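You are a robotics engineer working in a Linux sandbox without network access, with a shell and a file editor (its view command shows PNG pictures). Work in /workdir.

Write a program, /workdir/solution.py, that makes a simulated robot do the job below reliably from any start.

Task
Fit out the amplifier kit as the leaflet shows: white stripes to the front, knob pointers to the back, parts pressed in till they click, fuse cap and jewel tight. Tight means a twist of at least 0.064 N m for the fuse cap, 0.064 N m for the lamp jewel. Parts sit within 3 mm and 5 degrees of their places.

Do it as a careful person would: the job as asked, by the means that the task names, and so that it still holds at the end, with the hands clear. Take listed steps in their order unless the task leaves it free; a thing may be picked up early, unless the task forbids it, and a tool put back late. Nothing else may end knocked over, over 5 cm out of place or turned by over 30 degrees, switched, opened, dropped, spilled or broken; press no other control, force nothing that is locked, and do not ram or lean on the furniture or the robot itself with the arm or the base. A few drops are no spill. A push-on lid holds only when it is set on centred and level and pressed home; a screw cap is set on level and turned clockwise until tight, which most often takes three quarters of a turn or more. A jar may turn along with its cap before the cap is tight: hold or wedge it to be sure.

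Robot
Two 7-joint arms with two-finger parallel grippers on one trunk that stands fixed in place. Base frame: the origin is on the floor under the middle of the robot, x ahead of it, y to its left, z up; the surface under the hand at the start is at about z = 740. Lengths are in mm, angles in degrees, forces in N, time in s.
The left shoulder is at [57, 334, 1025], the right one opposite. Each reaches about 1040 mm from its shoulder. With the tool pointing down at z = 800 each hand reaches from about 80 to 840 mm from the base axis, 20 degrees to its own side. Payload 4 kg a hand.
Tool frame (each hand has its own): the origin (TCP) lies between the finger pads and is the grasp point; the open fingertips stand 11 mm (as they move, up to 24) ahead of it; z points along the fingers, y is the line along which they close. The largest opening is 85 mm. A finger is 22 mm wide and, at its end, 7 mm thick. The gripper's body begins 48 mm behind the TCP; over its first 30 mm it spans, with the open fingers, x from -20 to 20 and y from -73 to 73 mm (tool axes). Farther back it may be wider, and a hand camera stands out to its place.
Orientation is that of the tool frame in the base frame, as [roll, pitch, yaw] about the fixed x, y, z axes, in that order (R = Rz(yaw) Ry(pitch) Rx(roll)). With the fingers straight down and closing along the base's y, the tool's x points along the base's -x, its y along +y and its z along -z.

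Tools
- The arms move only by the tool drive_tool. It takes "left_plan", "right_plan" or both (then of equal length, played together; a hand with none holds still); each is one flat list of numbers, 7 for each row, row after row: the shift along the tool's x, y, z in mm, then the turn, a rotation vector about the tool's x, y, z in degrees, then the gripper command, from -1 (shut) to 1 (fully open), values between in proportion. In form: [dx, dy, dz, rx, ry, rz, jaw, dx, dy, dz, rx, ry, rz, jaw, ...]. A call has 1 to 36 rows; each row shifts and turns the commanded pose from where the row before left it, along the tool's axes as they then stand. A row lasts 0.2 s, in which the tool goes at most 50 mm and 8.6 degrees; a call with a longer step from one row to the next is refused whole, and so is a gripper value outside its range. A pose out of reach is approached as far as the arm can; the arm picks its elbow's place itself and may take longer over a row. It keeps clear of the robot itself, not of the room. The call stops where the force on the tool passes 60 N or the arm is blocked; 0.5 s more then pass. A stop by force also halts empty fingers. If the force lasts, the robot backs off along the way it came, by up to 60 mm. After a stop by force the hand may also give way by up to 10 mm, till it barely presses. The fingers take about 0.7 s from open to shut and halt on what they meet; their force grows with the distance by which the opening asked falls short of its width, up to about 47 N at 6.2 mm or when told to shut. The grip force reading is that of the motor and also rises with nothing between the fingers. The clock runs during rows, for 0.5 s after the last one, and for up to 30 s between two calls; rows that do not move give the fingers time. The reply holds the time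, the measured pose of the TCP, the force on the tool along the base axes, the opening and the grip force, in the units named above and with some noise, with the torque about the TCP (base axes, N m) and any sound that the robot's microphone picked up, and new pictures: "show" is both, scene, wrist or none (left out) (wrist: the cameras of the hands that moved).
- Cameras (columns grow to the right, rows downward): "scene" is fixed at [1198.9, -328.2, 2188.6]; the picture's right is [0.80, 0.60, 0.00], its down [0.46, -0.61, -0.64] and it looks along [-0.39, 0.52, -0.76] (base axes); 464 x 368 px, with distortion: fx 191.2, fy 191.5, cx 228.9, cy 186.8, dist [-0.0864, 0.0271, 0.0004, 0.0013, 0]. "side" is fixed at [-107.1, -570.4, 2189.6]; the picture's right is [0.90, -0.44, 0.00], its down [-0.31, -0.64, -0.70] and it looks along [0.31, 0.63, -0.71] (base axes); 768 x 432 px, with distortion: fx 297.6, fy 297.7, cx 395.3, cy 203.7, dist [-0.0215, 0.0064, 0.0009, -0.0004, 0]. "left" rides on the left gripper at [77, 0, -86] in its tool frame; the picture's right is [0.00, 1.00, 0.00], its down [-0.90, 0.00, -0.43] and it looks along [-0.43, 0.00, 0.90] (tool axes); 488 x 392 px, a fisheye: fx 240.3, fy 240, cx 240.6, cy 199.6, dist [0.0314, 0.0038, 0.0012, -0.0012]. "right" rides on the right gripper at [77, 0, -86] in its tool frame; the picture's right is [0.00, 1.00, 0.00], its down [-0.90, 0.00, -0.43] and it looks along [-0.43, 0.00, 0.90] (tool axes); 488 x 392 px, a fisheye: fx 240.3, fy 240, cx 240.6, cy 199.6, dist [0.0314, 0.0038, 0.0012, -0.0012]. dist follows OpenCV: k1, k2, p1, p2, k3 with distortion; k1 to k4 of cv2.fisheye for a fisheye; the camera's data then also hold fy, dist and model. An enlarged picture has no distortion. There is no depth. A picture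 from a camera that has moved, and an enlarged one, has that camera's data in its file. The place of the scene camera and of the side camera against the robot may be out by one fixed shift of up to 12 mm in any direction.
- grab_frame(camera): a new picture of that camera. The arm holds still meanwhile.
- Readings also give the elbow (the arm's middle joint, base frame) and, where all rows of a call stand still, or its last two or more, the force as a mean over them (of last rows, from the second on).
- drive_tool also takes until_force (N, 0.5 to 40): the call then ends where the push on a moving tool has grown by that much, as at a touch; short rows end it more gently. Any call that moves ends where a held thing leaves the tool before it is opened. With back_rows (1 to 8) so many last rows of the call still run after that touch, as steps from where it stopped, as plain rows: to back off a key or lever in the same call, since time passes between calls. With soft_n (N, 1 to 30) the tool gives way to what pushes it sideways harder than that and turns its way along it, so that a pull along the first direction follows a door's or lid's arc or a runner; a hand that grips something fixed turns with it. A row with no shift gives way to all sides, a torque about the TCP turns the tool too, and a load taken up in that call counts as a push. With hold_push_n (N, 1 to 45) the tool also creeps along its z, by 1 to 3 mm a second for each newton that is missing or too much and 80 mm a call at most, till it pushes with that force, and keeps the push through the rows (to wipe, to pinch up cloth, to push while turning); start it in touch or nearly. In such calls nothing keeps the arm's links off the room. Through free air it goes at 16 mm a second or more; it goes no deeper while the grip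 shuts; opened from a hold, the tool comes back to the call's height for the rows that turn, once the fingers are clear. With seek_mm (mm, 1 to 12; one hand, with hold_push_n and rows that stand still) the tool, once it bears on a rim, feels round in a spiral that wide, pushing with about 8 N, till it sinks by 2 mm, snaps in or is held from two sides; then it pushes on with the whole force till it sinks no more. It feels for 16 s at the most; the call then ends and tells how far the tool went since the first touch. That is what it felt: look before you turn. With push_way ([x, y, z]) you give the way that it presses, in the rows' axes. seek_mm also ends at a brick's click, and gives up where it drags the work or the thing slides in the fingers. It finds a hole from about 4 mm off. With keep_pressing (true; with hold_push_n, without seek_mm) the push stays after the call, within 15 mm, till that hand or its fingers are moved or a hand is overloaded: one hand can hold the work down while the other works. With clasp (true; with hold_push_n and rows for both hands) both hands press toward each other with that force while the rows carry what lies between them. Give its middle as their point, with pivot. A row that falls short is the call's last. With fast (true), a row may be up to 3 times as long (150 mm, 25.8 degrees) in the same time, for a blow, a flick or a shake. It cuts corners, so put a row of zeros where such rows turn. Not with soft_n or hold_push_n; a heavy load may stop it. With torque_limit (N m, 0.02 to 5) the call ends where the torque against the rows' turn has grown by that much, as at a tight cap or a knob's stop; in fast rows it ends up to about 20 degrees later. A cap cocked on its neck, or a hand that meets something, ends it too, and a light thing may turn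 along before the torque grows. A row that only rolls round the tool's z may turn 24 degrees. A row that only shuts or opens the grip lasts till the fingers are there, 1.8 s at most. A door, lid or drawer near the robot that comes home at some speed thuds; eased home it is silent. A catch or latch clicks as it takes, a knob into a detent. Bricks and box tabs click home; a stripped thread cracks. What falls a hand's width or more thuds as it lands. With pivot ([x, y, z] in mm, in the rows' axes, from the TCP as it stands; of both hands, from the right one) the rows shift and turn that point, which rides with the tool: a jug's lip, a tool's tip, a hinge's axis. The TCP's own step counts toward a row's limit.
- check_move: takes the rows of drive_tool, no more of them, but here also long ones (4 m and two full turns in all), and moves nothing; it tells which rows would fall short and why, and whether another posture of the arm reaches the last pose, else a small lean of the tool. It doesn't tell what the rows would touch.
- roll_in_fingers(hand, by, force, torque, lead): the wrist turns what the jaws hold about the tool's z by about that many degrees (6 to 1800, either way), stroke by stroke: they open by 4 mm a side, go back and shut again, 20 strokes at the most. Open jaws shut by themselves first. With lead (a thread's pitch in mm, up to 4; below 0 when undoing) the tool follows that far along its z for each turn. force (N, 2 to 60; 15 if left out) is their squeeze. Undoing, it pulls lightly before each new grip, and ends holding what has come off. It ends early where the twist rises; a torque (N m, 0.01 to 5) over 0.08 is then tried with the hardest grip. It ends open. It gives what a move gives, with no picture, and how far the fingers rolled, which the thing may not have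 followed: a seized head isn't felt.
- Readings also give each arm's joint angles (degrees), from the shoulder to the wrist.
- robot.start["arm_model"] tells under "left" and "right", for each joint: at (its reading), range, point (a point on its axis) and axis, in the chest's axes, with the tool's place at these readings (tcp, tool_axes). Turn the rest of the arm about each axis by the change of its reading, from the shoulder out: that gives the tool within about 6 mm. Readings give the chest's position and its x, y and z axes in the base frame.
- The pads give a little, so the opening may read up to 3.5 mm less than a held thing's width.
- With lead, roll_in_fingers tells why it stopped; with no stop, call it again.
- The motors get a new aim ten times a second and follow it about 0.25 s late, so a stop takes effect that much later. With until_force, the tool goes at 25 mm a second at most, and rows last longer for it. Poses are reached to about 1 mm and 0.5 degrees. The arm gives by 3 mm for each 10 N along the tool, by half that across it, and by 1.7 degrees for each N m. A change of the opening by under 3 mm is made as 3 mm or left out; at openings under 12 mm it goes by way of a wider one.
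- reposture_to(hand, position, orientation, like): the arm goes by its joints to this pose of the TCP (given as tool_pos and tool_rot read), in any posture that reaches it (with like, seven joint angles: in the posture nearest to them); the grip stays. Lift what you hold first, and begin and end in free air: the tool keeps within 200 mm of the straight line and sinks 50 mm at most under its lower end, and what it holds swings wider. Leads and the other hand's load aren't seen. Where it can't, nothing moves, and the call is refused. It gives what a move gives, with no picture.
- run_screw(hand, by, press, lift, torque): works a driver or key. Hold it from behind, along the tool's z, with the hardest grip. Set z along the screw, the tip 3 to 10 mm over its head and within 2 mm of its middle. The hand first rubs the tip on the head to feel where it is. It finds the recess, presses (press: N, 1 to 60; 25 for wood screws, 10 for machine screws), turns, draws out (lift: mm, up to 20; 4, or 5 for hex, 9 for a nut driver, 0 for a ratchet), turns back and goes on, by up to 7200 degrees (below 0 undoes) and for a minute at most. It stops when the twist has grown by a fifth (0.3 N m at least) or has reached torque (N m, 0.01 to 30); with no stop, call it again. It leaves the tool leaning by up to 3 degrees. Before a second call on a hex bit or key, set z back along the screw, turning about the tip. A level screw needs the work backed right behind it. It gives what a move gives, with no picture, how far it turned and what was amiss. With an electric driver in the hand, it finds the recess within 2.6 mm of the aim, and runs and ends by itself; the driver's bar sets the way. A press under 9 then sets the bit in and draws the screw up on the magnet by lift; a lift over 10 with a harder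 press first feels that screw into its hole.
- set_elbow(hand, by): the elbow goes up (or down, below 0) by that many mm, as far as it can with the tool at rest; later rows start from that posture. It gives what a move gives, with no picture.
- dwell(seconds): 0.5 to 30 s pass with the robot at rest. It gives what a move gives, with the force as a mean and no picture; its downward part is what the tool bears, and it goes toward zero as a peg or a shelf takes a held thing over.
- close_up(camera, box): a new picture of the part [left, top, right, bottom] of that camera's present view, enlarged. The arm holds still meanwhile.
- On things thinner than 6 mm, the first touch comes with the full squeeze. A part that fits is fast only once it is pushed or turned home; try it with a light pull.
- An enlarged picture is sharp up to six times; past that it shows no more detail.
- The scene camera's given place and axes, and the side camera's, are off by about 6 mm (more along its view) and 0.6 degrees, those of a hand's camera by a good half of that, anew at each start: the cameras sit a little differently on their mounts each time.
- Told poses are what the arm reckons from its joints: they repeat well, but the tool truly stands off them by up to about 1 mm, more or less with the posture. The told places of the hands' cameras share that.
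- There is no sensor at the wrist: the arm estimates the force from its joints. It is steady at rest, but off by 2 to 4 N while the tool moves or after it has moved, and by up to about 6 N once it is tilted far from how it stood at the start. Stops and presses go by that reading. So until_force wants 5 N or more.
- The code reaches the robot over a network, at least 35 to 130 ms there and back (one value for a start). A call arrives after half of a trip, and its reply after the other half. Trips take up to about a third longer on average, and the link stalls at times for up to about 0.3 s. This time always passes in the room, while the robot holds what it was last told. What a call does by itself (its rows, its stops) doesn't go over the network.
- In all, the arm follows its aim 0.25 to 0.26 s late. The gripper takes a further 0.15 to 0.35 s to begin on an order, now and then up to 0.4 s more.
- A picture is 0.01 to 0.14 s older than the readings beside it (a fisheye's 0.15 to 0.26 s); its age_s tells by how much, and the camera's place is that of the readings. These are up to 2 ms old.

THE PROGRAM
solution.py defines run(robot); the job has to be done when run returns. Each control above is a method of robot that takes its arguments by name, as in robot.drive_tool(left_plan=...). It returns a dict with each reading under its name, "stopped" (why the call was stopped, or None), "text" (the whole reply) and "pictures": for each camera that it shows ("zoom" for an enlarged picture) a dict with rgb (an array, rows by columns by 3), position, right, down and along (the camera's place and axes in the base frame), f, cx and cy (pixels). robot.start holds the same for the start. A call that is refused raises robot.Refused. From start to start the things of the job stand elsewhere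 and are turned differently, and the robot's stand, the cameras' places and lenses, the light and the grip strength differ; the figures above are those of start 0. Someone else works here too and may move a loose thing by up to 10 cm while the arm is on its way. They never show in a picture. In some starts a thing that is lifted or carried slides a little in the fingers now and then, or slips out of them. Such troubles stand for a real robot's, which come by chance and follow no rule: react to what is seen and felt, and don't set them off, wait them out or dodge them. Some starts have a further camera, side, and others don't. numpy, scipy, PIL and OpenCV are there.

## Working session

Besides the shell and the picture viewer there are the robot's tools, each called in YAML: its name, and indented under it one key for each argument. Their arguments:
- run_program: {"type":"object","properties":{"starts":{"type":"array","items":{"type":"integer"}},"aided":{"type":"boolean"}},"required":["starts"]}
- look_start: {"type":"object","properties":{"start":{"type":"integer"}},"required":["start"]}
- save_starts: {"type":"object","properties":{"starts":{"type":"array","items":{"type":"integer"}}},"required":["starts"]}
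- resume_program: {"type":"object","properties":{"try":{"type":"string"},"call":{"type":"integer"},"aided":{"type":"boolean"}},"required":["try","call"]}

Start 0 reads:
t: 0.0
left_tool_pos: [412.1, 203.8, 1101.9]
left_tool_rot: [180.0, 0.0, 180.0]
left_wrist_force: [0.0, 0.0, 0.0]
left_wrist_torque: [0.0, 0.0, 0.0]
left_grip_width: 85.3
left_grasp_force: 0.0
left_joint angles: [-33.8, 26.4, -82.7, 85.5, 26.2, 90.8, 132.4]
left_elbow: [205.1, 439.9, 1403.9]
right_tool_pos: [502.1, -207.1, 1041.0]
right_tool_rot: [180.0, 0.0, 180.0]
right_wrist_force: [0.0, 0.0, 0.0]
right_wrist_torque: [0.0, 0.0, 0.0]
right_grip_width: 85.3
right_grasp_force: 0.0
right_joint angles: [-15.9, 29.4, -51.7, 79.8, 22.9, 81.6, 144.5]
right_elbow: [252.0, -393.1, 1393.9]
chest position: [0.1, -0.1, 1024.8]
chest axes: [[1.0, -0.0002, 0.0], [0.0002, 1.0, 0.0], [0.0, 0.0, 1.0]]
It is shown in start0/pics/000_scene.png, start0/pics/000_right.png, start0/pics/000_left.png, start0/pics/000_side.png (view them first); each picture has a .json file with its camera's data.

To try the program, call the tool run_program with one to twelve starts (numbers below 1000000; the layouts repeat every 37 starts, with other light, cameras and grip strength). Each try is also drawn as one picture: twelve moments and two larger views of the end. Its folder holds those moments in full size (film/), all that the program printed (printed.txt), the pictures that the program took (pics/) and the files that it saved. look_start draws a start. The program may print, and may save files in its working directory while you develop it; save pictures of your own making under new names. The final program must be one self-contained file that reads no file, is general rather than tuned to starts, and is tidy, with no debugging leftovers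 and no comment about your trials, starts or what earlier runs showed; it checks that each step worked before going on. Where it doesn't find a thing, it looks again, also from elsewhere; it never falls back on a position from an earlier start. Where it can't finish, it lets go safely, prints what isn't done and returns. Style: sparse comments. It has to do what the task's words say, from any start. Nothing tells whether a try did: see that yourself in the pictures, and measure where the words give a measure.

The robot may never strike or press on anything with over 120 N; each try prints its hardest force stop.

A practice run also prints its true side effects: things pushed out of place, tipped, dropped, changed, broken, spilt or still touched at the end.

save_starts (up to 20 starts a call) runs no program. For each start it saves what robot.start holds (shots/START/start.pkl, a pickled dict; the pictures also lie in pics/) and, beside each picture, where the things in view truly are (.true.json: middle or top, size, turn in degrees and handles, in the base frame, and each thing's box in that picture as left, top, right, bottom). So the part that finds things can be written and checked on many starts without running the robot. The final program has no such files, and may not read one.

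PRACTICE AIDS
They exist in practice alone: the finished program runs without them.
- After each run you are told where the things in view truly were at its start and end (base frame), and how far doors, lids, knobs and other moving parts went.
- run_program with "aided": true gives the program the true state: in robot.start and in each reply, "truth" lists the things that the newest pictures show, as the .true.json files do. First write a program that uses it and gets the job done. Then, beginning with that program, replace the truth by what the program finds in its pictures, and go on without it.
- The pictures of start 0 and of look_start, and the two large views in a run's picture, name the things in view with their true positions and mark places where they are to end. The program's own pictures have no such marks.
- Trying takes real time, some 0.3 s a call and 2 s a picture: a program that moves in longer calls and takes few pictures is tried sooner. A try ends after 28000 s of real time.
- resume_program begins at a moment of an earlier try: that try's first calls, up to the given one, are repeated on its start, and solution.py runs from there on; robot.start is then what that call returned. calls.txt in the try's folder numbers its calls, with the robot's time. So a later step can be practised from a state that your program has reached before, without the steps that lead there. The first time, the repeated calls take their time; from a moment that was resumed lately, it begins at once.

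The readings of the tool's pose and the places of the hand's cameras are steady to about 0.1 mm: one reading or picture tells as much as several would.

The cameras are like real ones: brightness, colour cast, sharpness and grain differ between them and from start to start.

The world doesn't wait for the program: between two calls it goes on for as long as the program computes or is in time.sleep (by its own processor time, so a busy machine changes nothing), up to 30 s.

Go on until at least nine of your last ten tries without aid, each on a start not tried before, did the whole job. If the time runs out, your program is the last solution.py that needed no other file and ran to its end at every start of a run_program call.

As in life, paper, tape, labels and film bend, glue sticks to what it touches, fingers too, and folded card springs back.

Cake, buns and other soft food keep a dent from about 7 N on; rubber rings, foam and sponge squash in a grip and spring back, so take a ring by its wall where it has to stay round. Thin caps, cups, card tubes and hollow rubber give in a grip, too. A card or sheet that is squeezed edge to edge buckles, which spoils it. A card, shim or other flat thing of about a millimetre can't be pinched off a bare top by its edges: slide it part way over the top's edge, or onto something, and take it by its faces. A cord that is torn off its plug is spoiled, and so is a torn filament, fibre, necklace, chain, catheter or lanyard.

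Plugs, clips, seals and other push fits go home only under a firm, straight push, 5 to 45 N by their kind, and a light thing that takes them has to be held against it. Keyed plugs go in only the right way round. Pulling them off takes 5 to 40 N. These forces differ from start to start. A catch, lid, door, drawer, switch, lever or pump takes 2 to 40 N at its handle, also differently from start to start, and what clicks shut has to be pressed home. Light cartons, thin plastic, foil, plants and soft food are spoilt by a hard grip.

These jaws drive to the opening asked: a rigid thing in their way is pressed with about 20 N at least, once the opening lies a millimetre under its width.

```bash
cd /workdir; ls -laR . | head -50; for f in start0/pics/*.json; do echo $f; cat $f; echo; done; nproc; free -g; python3 -c "import cv2, scipy, numpy, sys; print(cv2.__version__, scipy.__version__, numpy.__version__, sys.version)"
```

```text
.:
total 16
drwxr-xr-x  4 agent agent 4096 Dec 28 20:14 .
drwxr-xr-x 22 root  root  4096 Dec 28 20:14 ..
drwxr-xr-x  2 agent agent 4096 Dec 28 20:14 pics
drwxr-xr-x  3 agent agent 4096 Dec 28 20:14 start0

./pics:
total 8
drwxr-xr-x 2 agent agent 4096 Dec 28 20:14 .
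drwxr-xr-x 4 agent agent 4096 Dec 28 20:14 ..

./start0:
total 12
drwxr-xr-x 3 agent agent 4096 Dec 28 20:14 .
drwxr-xr-x 4 agent agent 4096 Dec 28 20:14 ..
drwxr-xr-x 2 agent agent 4096 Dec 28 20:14 pics

./start0/pics:
total 1348
drwxr-xr-x 2 agent agent   4096 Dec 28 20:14 .
drwxr-xr-x 3 agent agent   4096 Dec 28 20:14 ..
-rw-r--r-- 1 agent agent    270 Jan  1  1970 000_left.json
-rw-r--r-- 1 agent agent 239343 Jan  1  1970 000_left.png
-rw-r--r-- 1 agent agent    270 Jan  1  1970 000_right.json
-rw-r--r-- 1 agent agent 244966 Jan  1  1970 000_right.png
-rw-r--r-- 1 agent agent    274 Jan  1  1970 000_scene.json
-rw-r--r-- 1 agent agent 294860 Jan  1  1970 000_scene.png
-rw-r--r-- 1 agent agent    276 Jan  1  1970 000_side.json
-rw-r--r-- 1 agent agent 569972 Jan  1  1970 000_side.png
start0/pics/000_left.json
{"position": [335.5, 204.1, 1188.0], "right": [0.0016, 1.0, 0.0006], "down": [0.9035, -0.0018, 0.4288], "along": [0.4288, -0.0001, -0.9035], "f": 240.3, "cx": 240.6, "cy": 199.6, "fy": 240.0, "dist": [0.0314, 0.0038, 0.0012, -0.0012], "model": "fisheye", "age_s": 0.186}
start0/pics/000_right.json
{"position": [425.4, -207.6, 1127.0], "right": [0.0012, 1.0, 0.0011], "down": [0.9036, -0.0015, 0.4284], "along": [0.4284, 0.0004, -0.9036], "f": 240.3, "cx": 240.6, "cy": 199.6, "fy": 240.0, "dist": [0.0314, 0.0038, 0.0012, -0.0012], "model": "fisheye", "age_s": 0.212}
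start0/pics/000_scene.json
{"position": [1198.9, -328.2, 2188.6], "right": [0.8007, 0.599, 0.0], "down": [0.4578, -0.6121, -0.6448], "along": [-0.3862, 0.5163, -0.7644], "f": 191.2, "cx": 228.9, "cy": 186.8, "fy": 191.5, "dist": [-0.0864, 0.0271, 0.0004, 0.0013, 0], "model": "radial", "age_s": 0.039}
start0/pics/000_side.json
{"position": [-107.1, -570.4, 2189.6], "right": [0.8971, -0.4418, 0.0], "down": [-0.3137, -0.637, -0.7041], "along": [0.3111, 0.6317, -0.7101], "f": 297.6, "cx": 395.3, "cy": 203.7, "fy": 297.7, "dist": [-0.0215, 0.0064, 0.0009, -0.0004, 0], "model": "radial", "age_s": 0.039}
2
               total        used        free      shared  buff/cache   available
Mem:               3           0           3           0           0           3
Swap:              0           0           0
4.12.0 1.16.1 2.3.5 3.13.15 (main, Aug  5 2026, 12:25:43) [GCC 15.3.0]
```

View /workdir/start0/pics/000_scene.png

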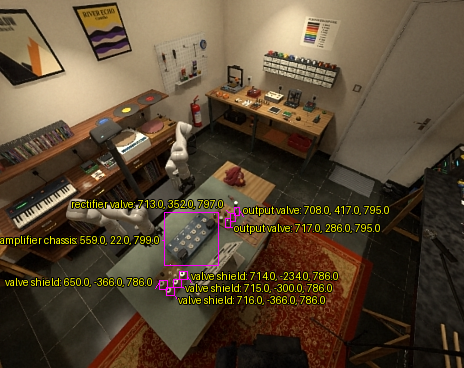

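View /workdir/start0/pics/000_right.png

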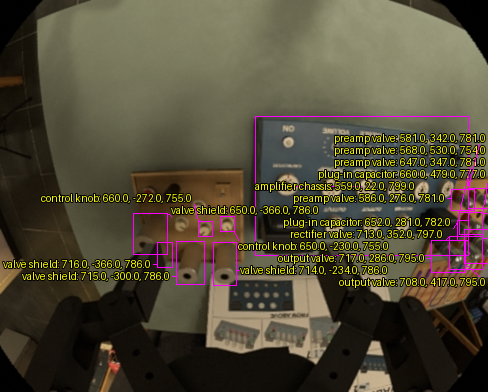

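View /workdir/start0/pics/000_left.png

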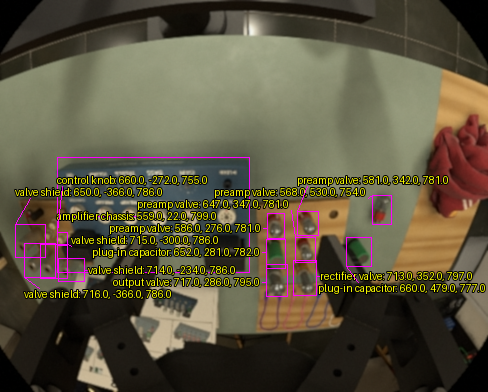

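View /workdir/start0/pics/000_side.png

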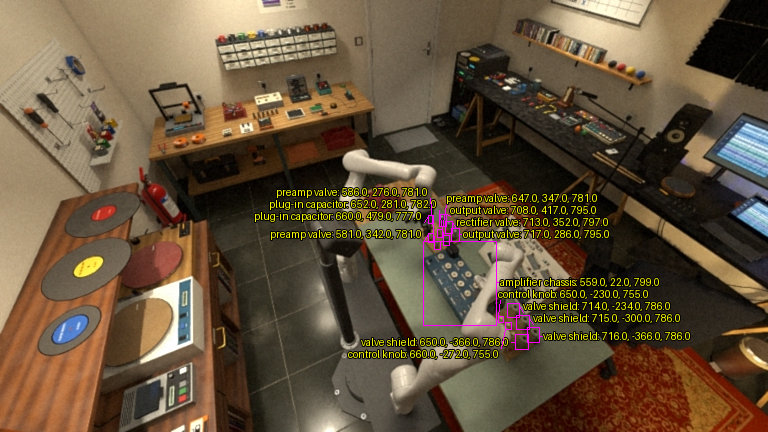

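save_starts:
  starts: [0,1,2,3,4,5,6,7,8,9,10,11,12,13,14,15,16,17,18,19]

```text
shots/0: start.pkl, pics/000_scene.true.json, pics/000_right.true.json, pics/000_left.true.json, pics/000_side.true.json
shots/1: start.pkl, pics/000_scene.true.json, pics/000_right.true.json, pics/000_left.true.json, pics/000_side.true.json
shots/2: start.pkl, pics/000_scene.true.json, pics/000_right.true.json, pics/000_left.true.json, pics/000_side.true.json
shots/3: start.pkl, pics/000_scene.true.json, pics/000_right.true.json, pics/000_left.true.json, pics/000_side.true.json
shots/4: start.pkl, pics/000_scene.true.json, pics/000_right.true.json, pics/000_left.true.json, pics/000_side.true.json
shots/5: start.pkl, pics/000_scene.true.json, pics/000_right.true.json, pics/000_left.true.json, pics/000_side.true.json
shots/6: start.pkl, pics/000_scene.true.json, pics/000_right.true.json, pics/000_left.true.json, pics/000_side.true.json
shots/7: start.pkl, pics/000_scene.true.json, pics/000_right.true.json, pics/000_left.true.json, pics/000_side.true.json
shots/8: start.pkl, pics/000_scene.true.json, pics/000_right.true.json, pics/000_left.true.json, pics/000_side.true.json
shots/9: start.pkl, pics/000_scene.true.json, pics/000_right.true.json, pics/000_left.true.json, pics/000_side.true.json
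shots/10: start.pkl, pics/000_scene.true.json, pics/000_right.true.json, pics/000_left.true.json, pics/000_side.true.json
shots/11: start.pkl, pics/000_scene.true.json, pics/000_right.true.json, pics/000_left.true.json, pics/000_side.true.json
shots/12: start.pkl, pics/000_scene.true.json, pics/000_right.true.json, pics/000_left.true.json, pics/000_side.true.json
shots/13: start.pkl, pics/000_scene.true.json, pics/000_right.true.json, pics/000_left.true.json, pics/000_side.true.json
shots/14: start.pkl, pics/000_scene.true.json, pics/000_right.true.json, pics/000_left.true.json, pics/000_side.true.json
shots/15: start.pkl, pics/000_scene.true.json, pics/000_right.true.json, pics/000_left.true.json, pics/000_side.true.json
shots/16: start.pkl, pics/000_scene.true.json, pics/000_right.true.json, pics/000_left.true.json, pics/000_side.true.json
shots/17: start.pkl, pics/000_scene.true.json, pics/000_right.true.json, pics/000_left.true.json, pics/000_side.true.json
shots/18: start.pkl, pics/000_scene.true.json, pics/000_right.true.json, pics/000_left.true.json, pics/000_side.true.json
shots/19: start.pkl, pics/000_scene.true.json, pics/000_right.true.json, pics/000_left.true.json, pics/000_side.true.json
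```

```bash
cd /workdir; ls -R shots/0; cat shots/0/pics/000_left.true.json; echo; cat shots/0/pics/000_right.true.json; python3 -c "
import pickle
s=pickle.load(open('shots/0/start.pkl','rb'))
for k,v in s.items():
    if k=='pictures':
        for c,p in v.items(): print(c,{a:(b.shape if hasattr(b,'shape') and b.ndim>1 else b) for a,b in p.items()})
    else: print(k,repr(v))
"
```

```text
shots/0:
pics
start.pkl

shots/0/pics:
000_left.json
000_left.png
000_left.true.json
000_right.json
000_right.png
000_right.true.json
000_scene.json
000_scene.png
000_scene.true.json
000_side.json
000_side.png
000_side.true.json
{"time_s": 0.0, "things": [{"name": "amplifier chassis", "centre": [559.0, 22.0, 799.0], "size": [400.0, 200.0, 118.0], "yaw": -90.0, "tilt": 0, "foot_top_z": [740.0, 858.0], "box": [57, 157, 249, 272]}, {"name": "output valve", "centre": [708.0, 417.0, 795.0], "size": [37.0, 37.0, 98.0], "yaw": -66.0, "tilt": 0, "foot_top_z": [745.0, 844.0]}, {"name": "output valve", "centre": [717.0, 286.0, 795.0], "size": [37.0, 37.0, 98.0], "yaw": -121.0, "tilt": 0, "foot_top_z": [745.0, 844.0], "box": [266, 264, 287, 296]}, {"name": "rectifier valve", "centre": [713.0, 352.0, 797.0], "size": [43.0, 43.0, 104.0], "yaw": -36.0, "tilt": 0, "foot_top_z": [745.0, 849.0], "box": [293, 260, 316, 295]}, {"name": "plug-in capacitor", "centre": [660.0, 479.0, 777.0], "size": [33.0, 33.0, 74.0], "yaw": 90.0, "tilt": 0, "foot_top_z": [740.0, 813.0], "box": [346, 237, 371, 266]}, {"name": "plug-in capacitor", "centre": [652.0, 281.0, 782.0], "size": [33.0, 33.0, 74.0], "yaw": -56.0, "tilt": 0, "foot_top_z": [745.0, 819.0], "box": [266, 239, 285, 268]}, {"name": "preamp valve", "centre": [647.0, 347.0, 781.0], "size": [29.0, 29.0, 72.0], "yaw": -136.0, "tilt": 0, "foot_top_z": [745.0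, 817.0], "box": [295, 237, 315, 262]}, {"name": "preamp valve", "centre": [568.0, 530.0, 754.0], "size": [29.0, 29.0, 72.0], "yaw": -110.0, "tilt": 92, "foot_top_z": [736.0, 772.0], "box": [372, 195, 391, 224]}, {"name": "preamp valve", "centre": [581.0, 342.0, 781.0], "size": [29.0, 29.0, 72.0], "yaw": -46.0, "tilt": 0, "foot_top_z": [745.0, 817.0], "box": [297, 211, 318, 235]}, {"name": "preamp valve", "centre": [586.0, 276.0, 781.0], "size": [29.0, 29.0, 72.0], "yaw": -111.0, "tilt": 0, "foot_top_z": [745.0, 817.0], "box": [267, 213, 284, 238]}, {"name": "valve shield", "centre": [714.0, -234.0, 786.0], "size": [37.0, 37.0, 80.0], "yaw": -89.0, "tilt": 0, "foot_top_z": [746.0, 826.0], "box": [58, 258, 84, 281]}, {"name": "valve shield", "centre": [715.0, -300.0, 786.0], "size": [37.0, 37.0, 80.0], "yaw": -89.0, "tilt": 0, "foot_top_z": [746.0, 826.0], "box": [40, 244, 67, 278]}, {"name": "valve shield", "centre": [716.0, -366.0, 786.0], "size": [37.0, 37.0, 80.0], "yaw": -89.0, "tilt": 0, "foot_top_z": [746.0, 826.0], "box": [24, 243, 55, 277]}, {"name": "valve shield", "centre": [650.0, -366.0, 786.0], "size": [37.0, 37.0, 80.0], "yaw": -89.0, "tilt": 0, "foot_top_z": [746.0, 826.0], "box": [15, 224, 45, 257]}, {"name": "control knob", "centre": [650.0, -230.0, 755.0], "size": [26.0, 26.0, 18.0], "yaw": -64.0, "tilt": 0, "foot_top_z": [746.0, 764.0]}, {"name": "control knob", "centre": [660.0, -272.0, 755.0], "size": [26.0, 26.0, 18.0], "yaw": -129.0, "tilt": 0, "foot_top_z": [746.0, 764.0], "box": [57, 232, 67, 245]}]}
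{"time_s": 0.0, "things": [{"name": "amplifier chassis", "centre": [559.0, 22.0, 799.0], "size": [400.0, 200.0, 118.0], "yaw": -90.0, "tilt": 0, "foot_top_z": [740.0, 858.0], "box": [255, 116, 468, 255]}, {"name": "output valve", "centre": [708.0, 417.0, 795.0], "size": [37.0, 37.0, 98.0], "yaw": -66.0, "tilt": 0, "foot_top_z": [745.0, 844.0], "box": [464, 229, 495, 263]}, {"name": "output valve", "centre": [717.0, 286.0, 795.0], "size": [37.0, 37.0, 98.0], "yaw": -121.0, "tilt": 0, "foot_top_z": [745.0, 844.0], "box": [431, 240, 465, 272]}, {"name": "rectifier valve", "centre": [713.0, 352.0, 797.0], "size": [43.0, 43.0, 104.0], "yaw": -36.0, "tilt": 0, "foot_top_z": [745.0, 849.0], "box": [449, 236, 482, 269]}, {"name": "plug-in capacitor", "centre": [660.0, 479.0, 777.0], "size": [33.0, 33.0, 74.0], "yaw": 90.0, "tilt": 0, "foot_top_z": [740.0, 813.0], "box": [482, 213, 506, 238]}, {"name": "plug-in capacitor", "centre": [652.0, 281.0, 782.0], "size": [33.0, 33.0, 74.0], "yaw": -56.0, "tilt": 0, "foot_top_z": [745.0, 819.0], "box": [457, 220, 468, 240]}, {"name": "preamp valve", "centre": [647.0, 347.0, 781.0], "size": [29.0, 29.0, 72.0], "yaw": -136.0, "tilt": 0, "foot_top_z": [745.0, 817.0], "box": [459, 212, 482, 234]}, {"name": "preamp valve", "centre": [568.0, 530.0, 754.0], "size": [29.0, 29.0, 72.0], "yaw": -110.0, "tilt": 92, "foot_top_z": [736.0, 772.0], "box": [499, 176, 515, 201]}, {"name": "preamp valve", "centre": [581.0, 342.0, 781.0], "size": [29.0, 29.0, 72.0], "yaw": -46.0, "tilt": 0, "foot_top_z": [745.0, 817.0], "box": [468, 188, 490, 208]}, {"name": "preamp valve", "centre": [586.0, 276.0, 781.0], "size": [29.0, 29.0, 72.0], "yaw": -111.0, "tilt": 0, "foot_top_z": [745.0, 817.0], "box": [451, 189, 474, 210]}, {"name": "valve shield", "centre": [714.0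, -234.0, 786.0], "size": [37.0, 37.0, 80.0], "yaw": -89.0, "tilt": 0, "foot_top_z": [746.0, 826.0], "box": [213, 242, 236, 285]}, {"name": "valve shield", "centre": [715.0, -300.0, 786.0], "size": [37.0, 37.0, 80.0], "yaw": -89.0, "tilt": 0, "foot_top_z": [746.0, 826.0], "box": [176, 241, 204, 284]}, {"name": "valve shield", "centre": [716.0, -366.0, 786.0], "size": [37.0, 37.0, 80.0], "yaw": -89.0, "tilt": 0, "foot_top_z": [746.0, 826.0], "box": [157, 242, 172, 267]}, {"name": "valve shield", "centre": [650.0, -366.0, 786.0], "size": [37.0, 37.0, 80.0], "yaw": -89.0, "tilt": 0, "foot_top_z": [746.0, 826.0], "box": [133, 213, 167, 254]}, {"name": "control knob", "centre": [650.0, -230.0, 755.0], "size": [26.0, 26.0, 18.0], "yaw": -64.0, "tilt": 0, "foot_top_z": [746.0, 764.0], "box": [220, 216, 234, 231]}, {"name": "control knob", "centre": [660.0, -272.0, 755.0], "size": [26.0, 26.0, 18.0], "yaw": -129.0, "tilt": 0, "foot_top_z": [746.0, 764.0], "box": [198, 221, 212, 236]}]}stopped None
text 't: 0.0\nleft_tool_pos: [412.1, 203.8, 1101.9]\nleft_tool_rot: [180.0, 0.0, 180.0]\nleft_wrist_force: [0.0, 0.0, 0.0]\nleft_wrist_torque: [0.0, 0.0, 0.0]\nleft_grip_width: 85.3\nleft_grasp_force: 0.0\nleft_joint angles: [-33.8, 26.4, -82.7, 85.5, 26.2, 90.8, 132.4]\nleft_elbow: [205.1, 439.9, 1403.9]\nright_tool_pos: [502.1, -207.1, 1041.0]\nright_tool_rot: [180.0, 0.0, 180.0]\nright_wrist_force: [0.0, 0.0, 0.0]\nright_wrist_torque: [0.0, 0.0, 0.0]\nright_grip_width: 85.3\nright_grasp_force: 0.0\nright_joint angles: [-15.9, 29.4, -51.7, 79.8, 22.9, 81.6, 144.5]\nright_elbow: [252.0, -393.1, 1393.9]\nchest position: [0.1, -0.1, 1024.8]\nchest axes: [[1.0, -0.0002, 0.0], [0.0002, 1.0, 0.0], [0.0, 0.0, 1.0]]'
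t 0.0
left_tool_pos [412.1, 203.8, 1101.9]
left_tool_rot [180.0, 0.0, 180.0]
left_wrist_force [0.0, 0.0, 0.0]
left_wrist_torque [0.0, 0.0, 0.0]
left_grip_width 85.3
left_grasp_force 0.0
left_joint angles [-33.8, 26.4, -82.7, 85.5, 26.2, 90.8, 132.4]
left_elbow [205.1, 439.9, 1403.9]
right_tool_pos [502.1, -207.1, 1041.0]
right_tool_rot [180.0, 0.0, 180.0]
right_wrist_force [0.0, 0.0, 0.0]
right_wrist_torque [0.0, 0.0, 0.0]
right_grip_width 85.3
right_grasp_force 0.0
right_joint angles [-15.9, 29.4, -51.7, 79.8, 22.9, 81.6, 144.5]
right_elbow [252.0, -393.1, 1393.9]
chest position [0.1, -0.1, 1024.8]
chest axes [[1.0, -0.0002, 0.0], [0.0002, 1.0, 0.0], [0.0, 0.0, 1.0]]
scene {'position': array([1198.9, -328.2, 2188.6]), 'right': array([0.8007, 0.599 , 0.    ]), 'down': array([ 0.4578, -0.6121, -0.6448]), 'along': array([-0.3862,  0.5163, -0.7644]), 'f': 191.2, 'cx': 228.9, 'cy': 186.8, 'fy': 191.5, 'dist': array([-0.0864,  0.0271,  0.0004,  0.0013,  0.    ]), 'model': 'radial', 'age_s': 0.039, 'rgb': (368, 464, 3)}
right {'position': array([ 425.4, -207.6, 1127. ]), 'right': array([0.0012, 1.    , 0.0011]), 'down': array([ 0.9036, -0.0015,  0.4284]), 'along': array([ 4.284e-01,  4.000e-04, -9.036e-01]), 'f': 240.3, 'cx': 240.6, 'cy': 199.6, 'fy': 240.0, 'dist': array([ 0.0314,  0.0038,  0.0012, -0.0012]), 'model': 'fisheye', 'age_s': 0.212, 'rgb': (392, 488, 3)}
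left {'position': array([ 335.5,  204.1, 1188. ]), 'right': array([1.6e-03, 1.0e+00, 6.0e-04]), 'down': array([ 0.9035, -0.0018,  0.4288]), 'along': array([ 4.288e-01, -1.000e-04, -9.035e-01]), 'f': 240.3, 'cx': 240.6, 'cy': 199.6, 'fy': 240.0, 'dist': array([ 0.0314,  0.0038,  0.0012, -0.0012]), 'model': 'fisheye', 'age_s': 0.186, 'rgb': (392, 488, 3)}
side {'position': array([-107.1, -570.4, 2189.6]), 'right': array([ 0.8971, -0.4418,  0.    ]), 'down': array([-0.3137, -0.637 , -0.7041]), 'along': array([ 0.3111,  0.6317, -0.7101]), 'f': 297.6, 'cx': 395.3, 'cy': 203.7, 'fy': 297.7, 'dist': array([-0.0215,  0.0064,  0.0009, -0.0004,  0.    ]), 'model': 'radial', 'age_s': 0.039, 'rgb': (432, 768, 3)}
arm_model {'left': {'at': [-33.8, 26.42, -82.65, 85.52, 26.19, 90.77, 132.4], 'range': [[-175.0, 175.0], [-126.0, 126.0], [-175.0, 175.0], [2.0, 145.0], [-175.0, 175.0], [-117.0, 117.0], [-175.0, 175.0]], 'point': [[60.0, 330.0, -128.4], [57.0, 334.5, 0.0], [131.2, 391.8, 188.4], [204.8, 440.1, 379.6], [341.0, 282.3, 385.2], [412.2, 203.9, 386.6], [412.1, 203.8, 219.2]], 'axis': [[0.0, 0.0, -1.0], [-0.5563, 0.831, 0.0], [0.3697, 0.2475, 0.8956], [0.6669, 0.6004, -0.4413], [0.6738, -0.7388, 0.0132], [0.7388, 0.6739, 0.0], [-0.0002, 0.0001, -1.0]], 'slides': [False, False, False, False, False, False, False], 'tcp': [412.1, 203.8, 77.1], 'tool_axes': [[-1.0, 0.0005, 0.0002], [0.0005, 1.0, 0.0001], [-0.0002, 0.0001, -1.0]]}, 'right': {'at': [-15.86, 29.4, -51.7, 79.82, 22.89, 81.64, 144.54], 'range': [[-175.0, 175.0], [-126.0, 126.0], [-175.0, 175.0], [2.0, 145.0], [-175.0, 175.0], [-117.0, 117.0], [-175.0, 175.0]], 'point': [[60.0, -330.0, -128.4], [58.5, -335.2, 0.0], [156.1, -369.5, 183.3], [252.4, -392.7, 369.0], [417.2, -268.1, 341.2], [502.5, -207.1, 325.7], [502.3, -206.9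, 158.3]], 'axis': [[0.0, 0.0, 1.0], [0.2732, 0.962, 0.0], [-0.4722, 0.1341, -0.8712], [-0.4883, 0.783, 0.3852], [-0.8058, -0.5741, 0.1455], [-0.5802, 0.8145, 0.0005], [0.0004, -0.0003, 1.0]], 'slides': [False, False, False, False, False, False, False], 'tcp': [502.2, -206.9, 16.2], 'tool_axes': [[-1.0, -0.0001, 0.0004], [-0.0001, 1.0, 0.0003], [-0.0004, 0.0003, -1.0]]}}
```

save_starts:
  starts: [20,21,22,23,24,25,26,27,28,29,30,31,32,33,34,35,36]

```text
shots/20: start.pkl, pics/000_scene.true.json, pics/000_right.true.json, pics/000_left.true.json, pics/000_side.true.json
shots/21: start.pkl, pics/000_scene.true.json, pics/000_right.true.json, pics/000_left.true.json, pics/000_side.true.json
shots/22: start.pkl, pics/000_scene.true.json, pics/000_right.true.json, pics/000_left.true.json, pics/000_side.true.json
shots/23: start.pkl, pics/000_scene.true.json, pics/000_right.true.json, pics/000_left.true.json, pics/000_side.true.json
shots/24: start.pkl, pics/000_scene.true.json, pics/000_right.true.json, pics/000_left.true.json, pics/000_side.true.json
shots/25: start.pkl, pics/000_scene.true.json, pics/000_right.true.json, pics/000_left.true.json, pics/000_side.true.json
shots/26: start.pkl, pics/000_scene.true.json, pics/000_right.true.json, pics/000_left.true.json, pics/000_side.true.json
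shots/27: start.pkl, pics/000_scene.true.json, pics/000_right.true.json, pics/000_left.true.json, pics/000_side.true.json
shots/28: start.pkl, pics/000_scene.true.json, pics/000_right.true.json, pics/000_left.true.json, pics/000_side.true.json
shots/29: start.pkl, pics/000_scene.true.json, pics/000_right.true.json, pics/000_left.true.json, pics/000_side.true.json
shots/30: start.pkl, pics/000_scene.true.json, pics/000_right.true.json, pics/000_left.true.json, pics/000_side.true.json
shots/31: start.pkl, pics/000_scene.true.json, pics/000_right.true.json, pics/000_left.true.json, pics/000_side.true.json
shots/32: start.pkl, pics/000_scene.true.json, pics/000_right.true.json, pics/000_left.true.json, pics/000_side.true.json
shots/33: start.pkl, pics/000_scene.true.json, pics/000_right.true.json, pics/000_left.true.json, pics/000_side.true.json
shots/34: start.pkl, pics/000_scene.true.json, pics/000_right.true.json, pics/000_left.true.json, pics/000_side.true.json
shots/35: start.pkl, pics/000_scene.true.json, pics/000_right.true.json, pics/000_left.true.json, pics/000_side.true.json
shots/36: start.pkl, pics/000_scene.true.json, pics/000_right.true.json, pics/000_left.true.json, pics/000_side.true.json
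```

```bash
cd /workdir; mkdir -p dev; cat > dev/truth.py <<'E'
import json,glob,sys
def truth(s):
    out={}
    for f in sorted(glob.glob(f'/workdir/shots/{s}/pics/*.true.json')):
        for t in json.load(open(f))['things']:
            out[(t['name'],tuple(t['centre']))]=t
    return [out[k] for k in sorted(out)]
if __name__=='__main__':
    for s in sys.argv[1:]:
        print('start',s)
        for t in truth(s): print('  ',t['name'],t['centre'],t['size'],t['yaw'],t['tilt'],t['foot_top_z'],{k:v for k,v in t.items() if k not in('name','centre','size','yaw','tilt','foot_top_z','box')})
E
python3 dev/truth.py 0 1 2 3
python3 - <<'E'
import pickle,numpy as np,cv2
ims=[]
for s in range(12):
    d=pickle.load(open(f'/workdir/shots/{s}/start.pkl','rb'))
    ims.append(np.hstack([d['pictures']['right']['rgb'],d['pictures']['left']['rgb']]))
a=np.vstack([np.hstack(ims[i:i+2]) for i in range(0,8,2)])
cv2.imwrite('/workdir/dev/a.png',a[...,::-1])
E
```

```text
start 0
   amplifier chassis [559.0, 22.0, 799.0] [400.0, 200.0, 118.0] -90.0 0 [740.0, 858.0] {}
   control knob [650.0, -230.0, 755.0] [26.0, 26.0, 18.0] -64.0 0 [746.0, 764.0] {}
   control knob [660.0, -272.0, 755.0] [26.0, 26.0, 18.0] -129.0 0 [746.0, 764.0] {}
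   output valve [708.0, 417.0, 795.0] [37.0, 37.0, 98.0] -66.0 0 [745.0, 844.0] {}
   output valve [717.0, 286.0, 795.0] [37.0, 37.0, 98.0] -121.0 0 [745.0, 844.0] {}
   plug-in capacitor [652.0, 281.0, 782.0] [33.0, 33.0, 74.0] -56.0 0 [745.0, 819.0] {}
   plug-in capacitor [660.0, 479.0, 777.0] [33.0, 33.0, 74.0] 90.0 0 [740.0, 813.0] {}
   preamp valve [568.0, 530.0, 754.0] [29.0, 29.0, 72.0] -110.0 92 [736.0, 772.0] {}
   preamp valve [581.0, 342.0, 781.0] [29.0, 29.0, 72.0] -46.0 0 [745.0, 817.0] {}
   preamp valve [586.0, 276.0, 781.0] [29.0, 29.0, 72.0] -111.0 0 [745.0, 817.0] {}
   preamp valve [647.0, 347.0, 781.0] [29.0, 29.0, 72.0] -136.0 0 [745.0, 817.0] {}
   rectifier valve [713.0, 352.0, 797.0] [43.0, 43.0, 104.0] -36.0 0 [745.0, 849.0] {}
   valve shield [650.0, -366.0, 786.0] [37.0, 37.0, 80.0] -89.0 0 [746.0, 826.0] {}
   valve shield [714.0, -234.0, 786.0] [37.0, 37.0, 80.0] -89.0 0 [746.0, 826.0] {}
   valve shield [715.0, -300.0, 786.0] [37.0, 37.0, 80.0] -89.0 0 [746.0, 826.0] {}
   valve shield [716.0, -366.0, 786.0] [37.0, 37.0, 80.0] -89.0 0 [746.0, 826.0] {}
start 1
   amplifier chassis [604.0, 70.0, 799.0] [400.0, 200.0, 118.0] -92.0 0 [740.0, 858.0] {}
   control knob [662.0, -185.0, 755.0] [26.0, 26.0, 18.0] -65.0 0 [746.0, 764.0] {}
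   mains fuse [594.0, -189.0, 762.0] [6.0, 6.0, 32.0] -90.0 0 [746.0, 778.0] {}
   output valve [726.0, 349.0, 795.0] [37.0, 37.0, 98.0] -125.0 0 [745.0, 844.0] {}
   output valve [726.0, 481.0, 795.0] [37.0, 37.0, 98.0] -70.0 0 [745.0, 844.0] {}
   plug-in capacitor [660.0, 349.0, 782.0] [33.0, 33.0, 74.0] -60.0 0 [745.0, 819.0] {}
   plug-in capacitor [660.0, 481.0, 782.0] [33.0, 33.0, 74.0] -105.0 0 [745.0, 819.0] {}
   preamp valve [540.0, 552.0, 754.0] [29.0, 29.0, 72.0] -140.0 92 [736.0, 772.0] {}
   preamp valve [594.0, 349.0, 781.0] [29.0, 29.0, 72.0] -115.0 0 [745.0, 817.0] {}
   preamp valve [594.0, 415.0, 781.0] [29.0, 29.0, 72.0] -50.0 0 [745.0, 817.0] {}
   preamp valve [660.0, 415.0, 781.0] [29.0, 29.0, 72.0] -140.0 0 [745.0, 817.0] {}
   rectifier valve [726.0, 415.0, 797.0] [43.0, 43.0, 104.0] -40.0 0 [745.0, 849.0] {}
   valve shield [660.0, -321.0, 786.0] [37.0, 37.0, 80.0] -90.0 0 [746.0, 826.0] {}
   valve shield [726.0, -321.0, 786.0] [37.0, 37.0, 80.0] -90.0 0 [746.0, 826.0] {}
   valve shield [726.0, -255.0, 786.0] [37.0, 37.0, 80.0] -90.0 0 [746.0, 826.0] {}
   valve shield [726.0, -189.0, 786.0] [37.0, 37.0, 80.0] -90.0 0 [746.0, 826.0] {}
start 2
   amplifier chassis [589.0, 28.0, 799.0] [400.0, 200.0, 118.0] -89.0 0 [740.0, 858.0] {}
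   control knob [686.0, -244.0, 755.0] [26.0, 26.0, 18.0] -64.0 0 [746.0, 764.0] {}
   control knob [697.0, -286.0, 755.0] [26.0, 26.0, 18.0] -129.0 0 [746.0, 764.0] {}
   output valve [710.0, 425.0, 795.0] [37.0, 37.0, 98.0] -68.0 0 [745.0, 844.0] {}
   output valve [716.0, 294.0, 795.0] [37.0, 37.0, 98.0] -123.0 0 [745.0, 844.0] {}
   plug-in capacitor [650.0, 291.0, 782.0] [33.0, 33.0, 74.0] -58.0 0 [745.0, 819.0] {}
   plug-in capacitor [726.0, 516.0, 757.0] [33.0, 33.0, 74.0] -90.0 90 [735.0, 778.0] {}
   preamp valve [578.0, 420.0, 781.0] [29.0, 29.0, 72.0] -78.0 0 [745.0, 817.0] {}
   preamp valve [581.0, 354.0, 781.0] [29.0, 29.0, 72.0] -48.0 0 [745.0, 817.0] {}
   preamp valve [584.0, 288.0, 781.0] [29.0, 29.0, 72.0] -113.0 0 [745.0, 817.0] {}
   preamp valve [647.0, 357.0, 781.0] [29.0, 29.0, 72.0] -138.0 0 [745.0, 817.0] {}
   rectifier valve [713.0, 360.0, 797.0] [43.0, 43.0, 104.0] -38.0 0 [745.0, 849.0] {}
   valve shield [686.0, -380.0, 786.0] [37.0, 37.0, 80.0] -89.0 0 [746.0, 826.0] {}
   valve shield [750.0, -247.0, 786.0] [37.0, 37.0, 80.0] -89.0 0 [746.0, 826.0] {}
   valve shield [751.0, -313.0, 786.0] [37.0, 37.0, 80.0] -89.0 0 [746.0, 826.0] {}
   valve shield [752.0, -379.0, 786.0] [37.0, 37.0, 80.0] -89.0 0 [746.0, 826.0] {}
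start 3
   amplifier chassis [558.0, -122.0, 799.0] [400.0, 200.0, 118.0] -79.0 0 [740.0, 858.0] {}
   control knob [612.0, -385.0, 755.0] [26.0, 26.0, 18.0] -65.0 0 [746.0, 764.0] {}
   mains fuse [544.0, -389.0, 762.0] [6.0, 6.0, 32.0] -90.0 0 [746.0, 778.0] {}
   output valve [676.0, 149.0, 795.0] [37.0, 37.0, 98.0] -125.0 0 [745.0, 844.0] {}
   output valve [676.0, 281.0, 795.0] [37.0, 37.0, 98.0] -70.0 0 [745.0, 844.0] {}
   plug-in capacitor [610.0, 149.0, 782.0] [33.0, 33.0, 74.0] -60.0 0 [745.0, 819.0] {}
   plug-in capacitor [610.0, 281.0, 782.0] [33.0, 33.0, 74.0] -105.0 0 [745.0, 819.0] {}
   preamp valve [491.0, 322.0, 754.0] [29.0, 29.0, 72.0] 149.0 92 [734.0, 775.0] {}
   preamp valve [544.0, 215.0, 781.0] [29.0, 29.0, 72.0] -50.0 0 [745.0, 817.0] {}
   preamp valve [544.0, 281.0, 781.0] [29.0, 29.0, 72.0] -80.0 0 [745.0, 817.0] {}
   preamp valve [610.0, 215.0, 781.0] [29.0, 29.0, 72.0] -140.0 0 [745.0, 817.0] {}
   rectifier valve [676.0, 215.0, 797.0] [43.0, 43.0, 104.0] -40.0 0 [745.0, 849.0] {}
   valve shield [610.0, -521.0, 786.0] [37.0, 37.0, 80.0] -90.0 0 [746.0, 826.0] {}
   valve shield [676.0, -455.0, 786.0] [37.0, 37.0, 80.0] -90.0 0 [746.0, 826.0] {}
   valve shield [676.0, -389.0, 786.0] [37.0, 37.0, 80.0] -90.0 0 [746.0, 826.0] {}
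   valve shield [682.0, -508.0, 786.0] [37.0, 37.0, 80.0] 96.0 0 [746.0, 826.0] {}
```

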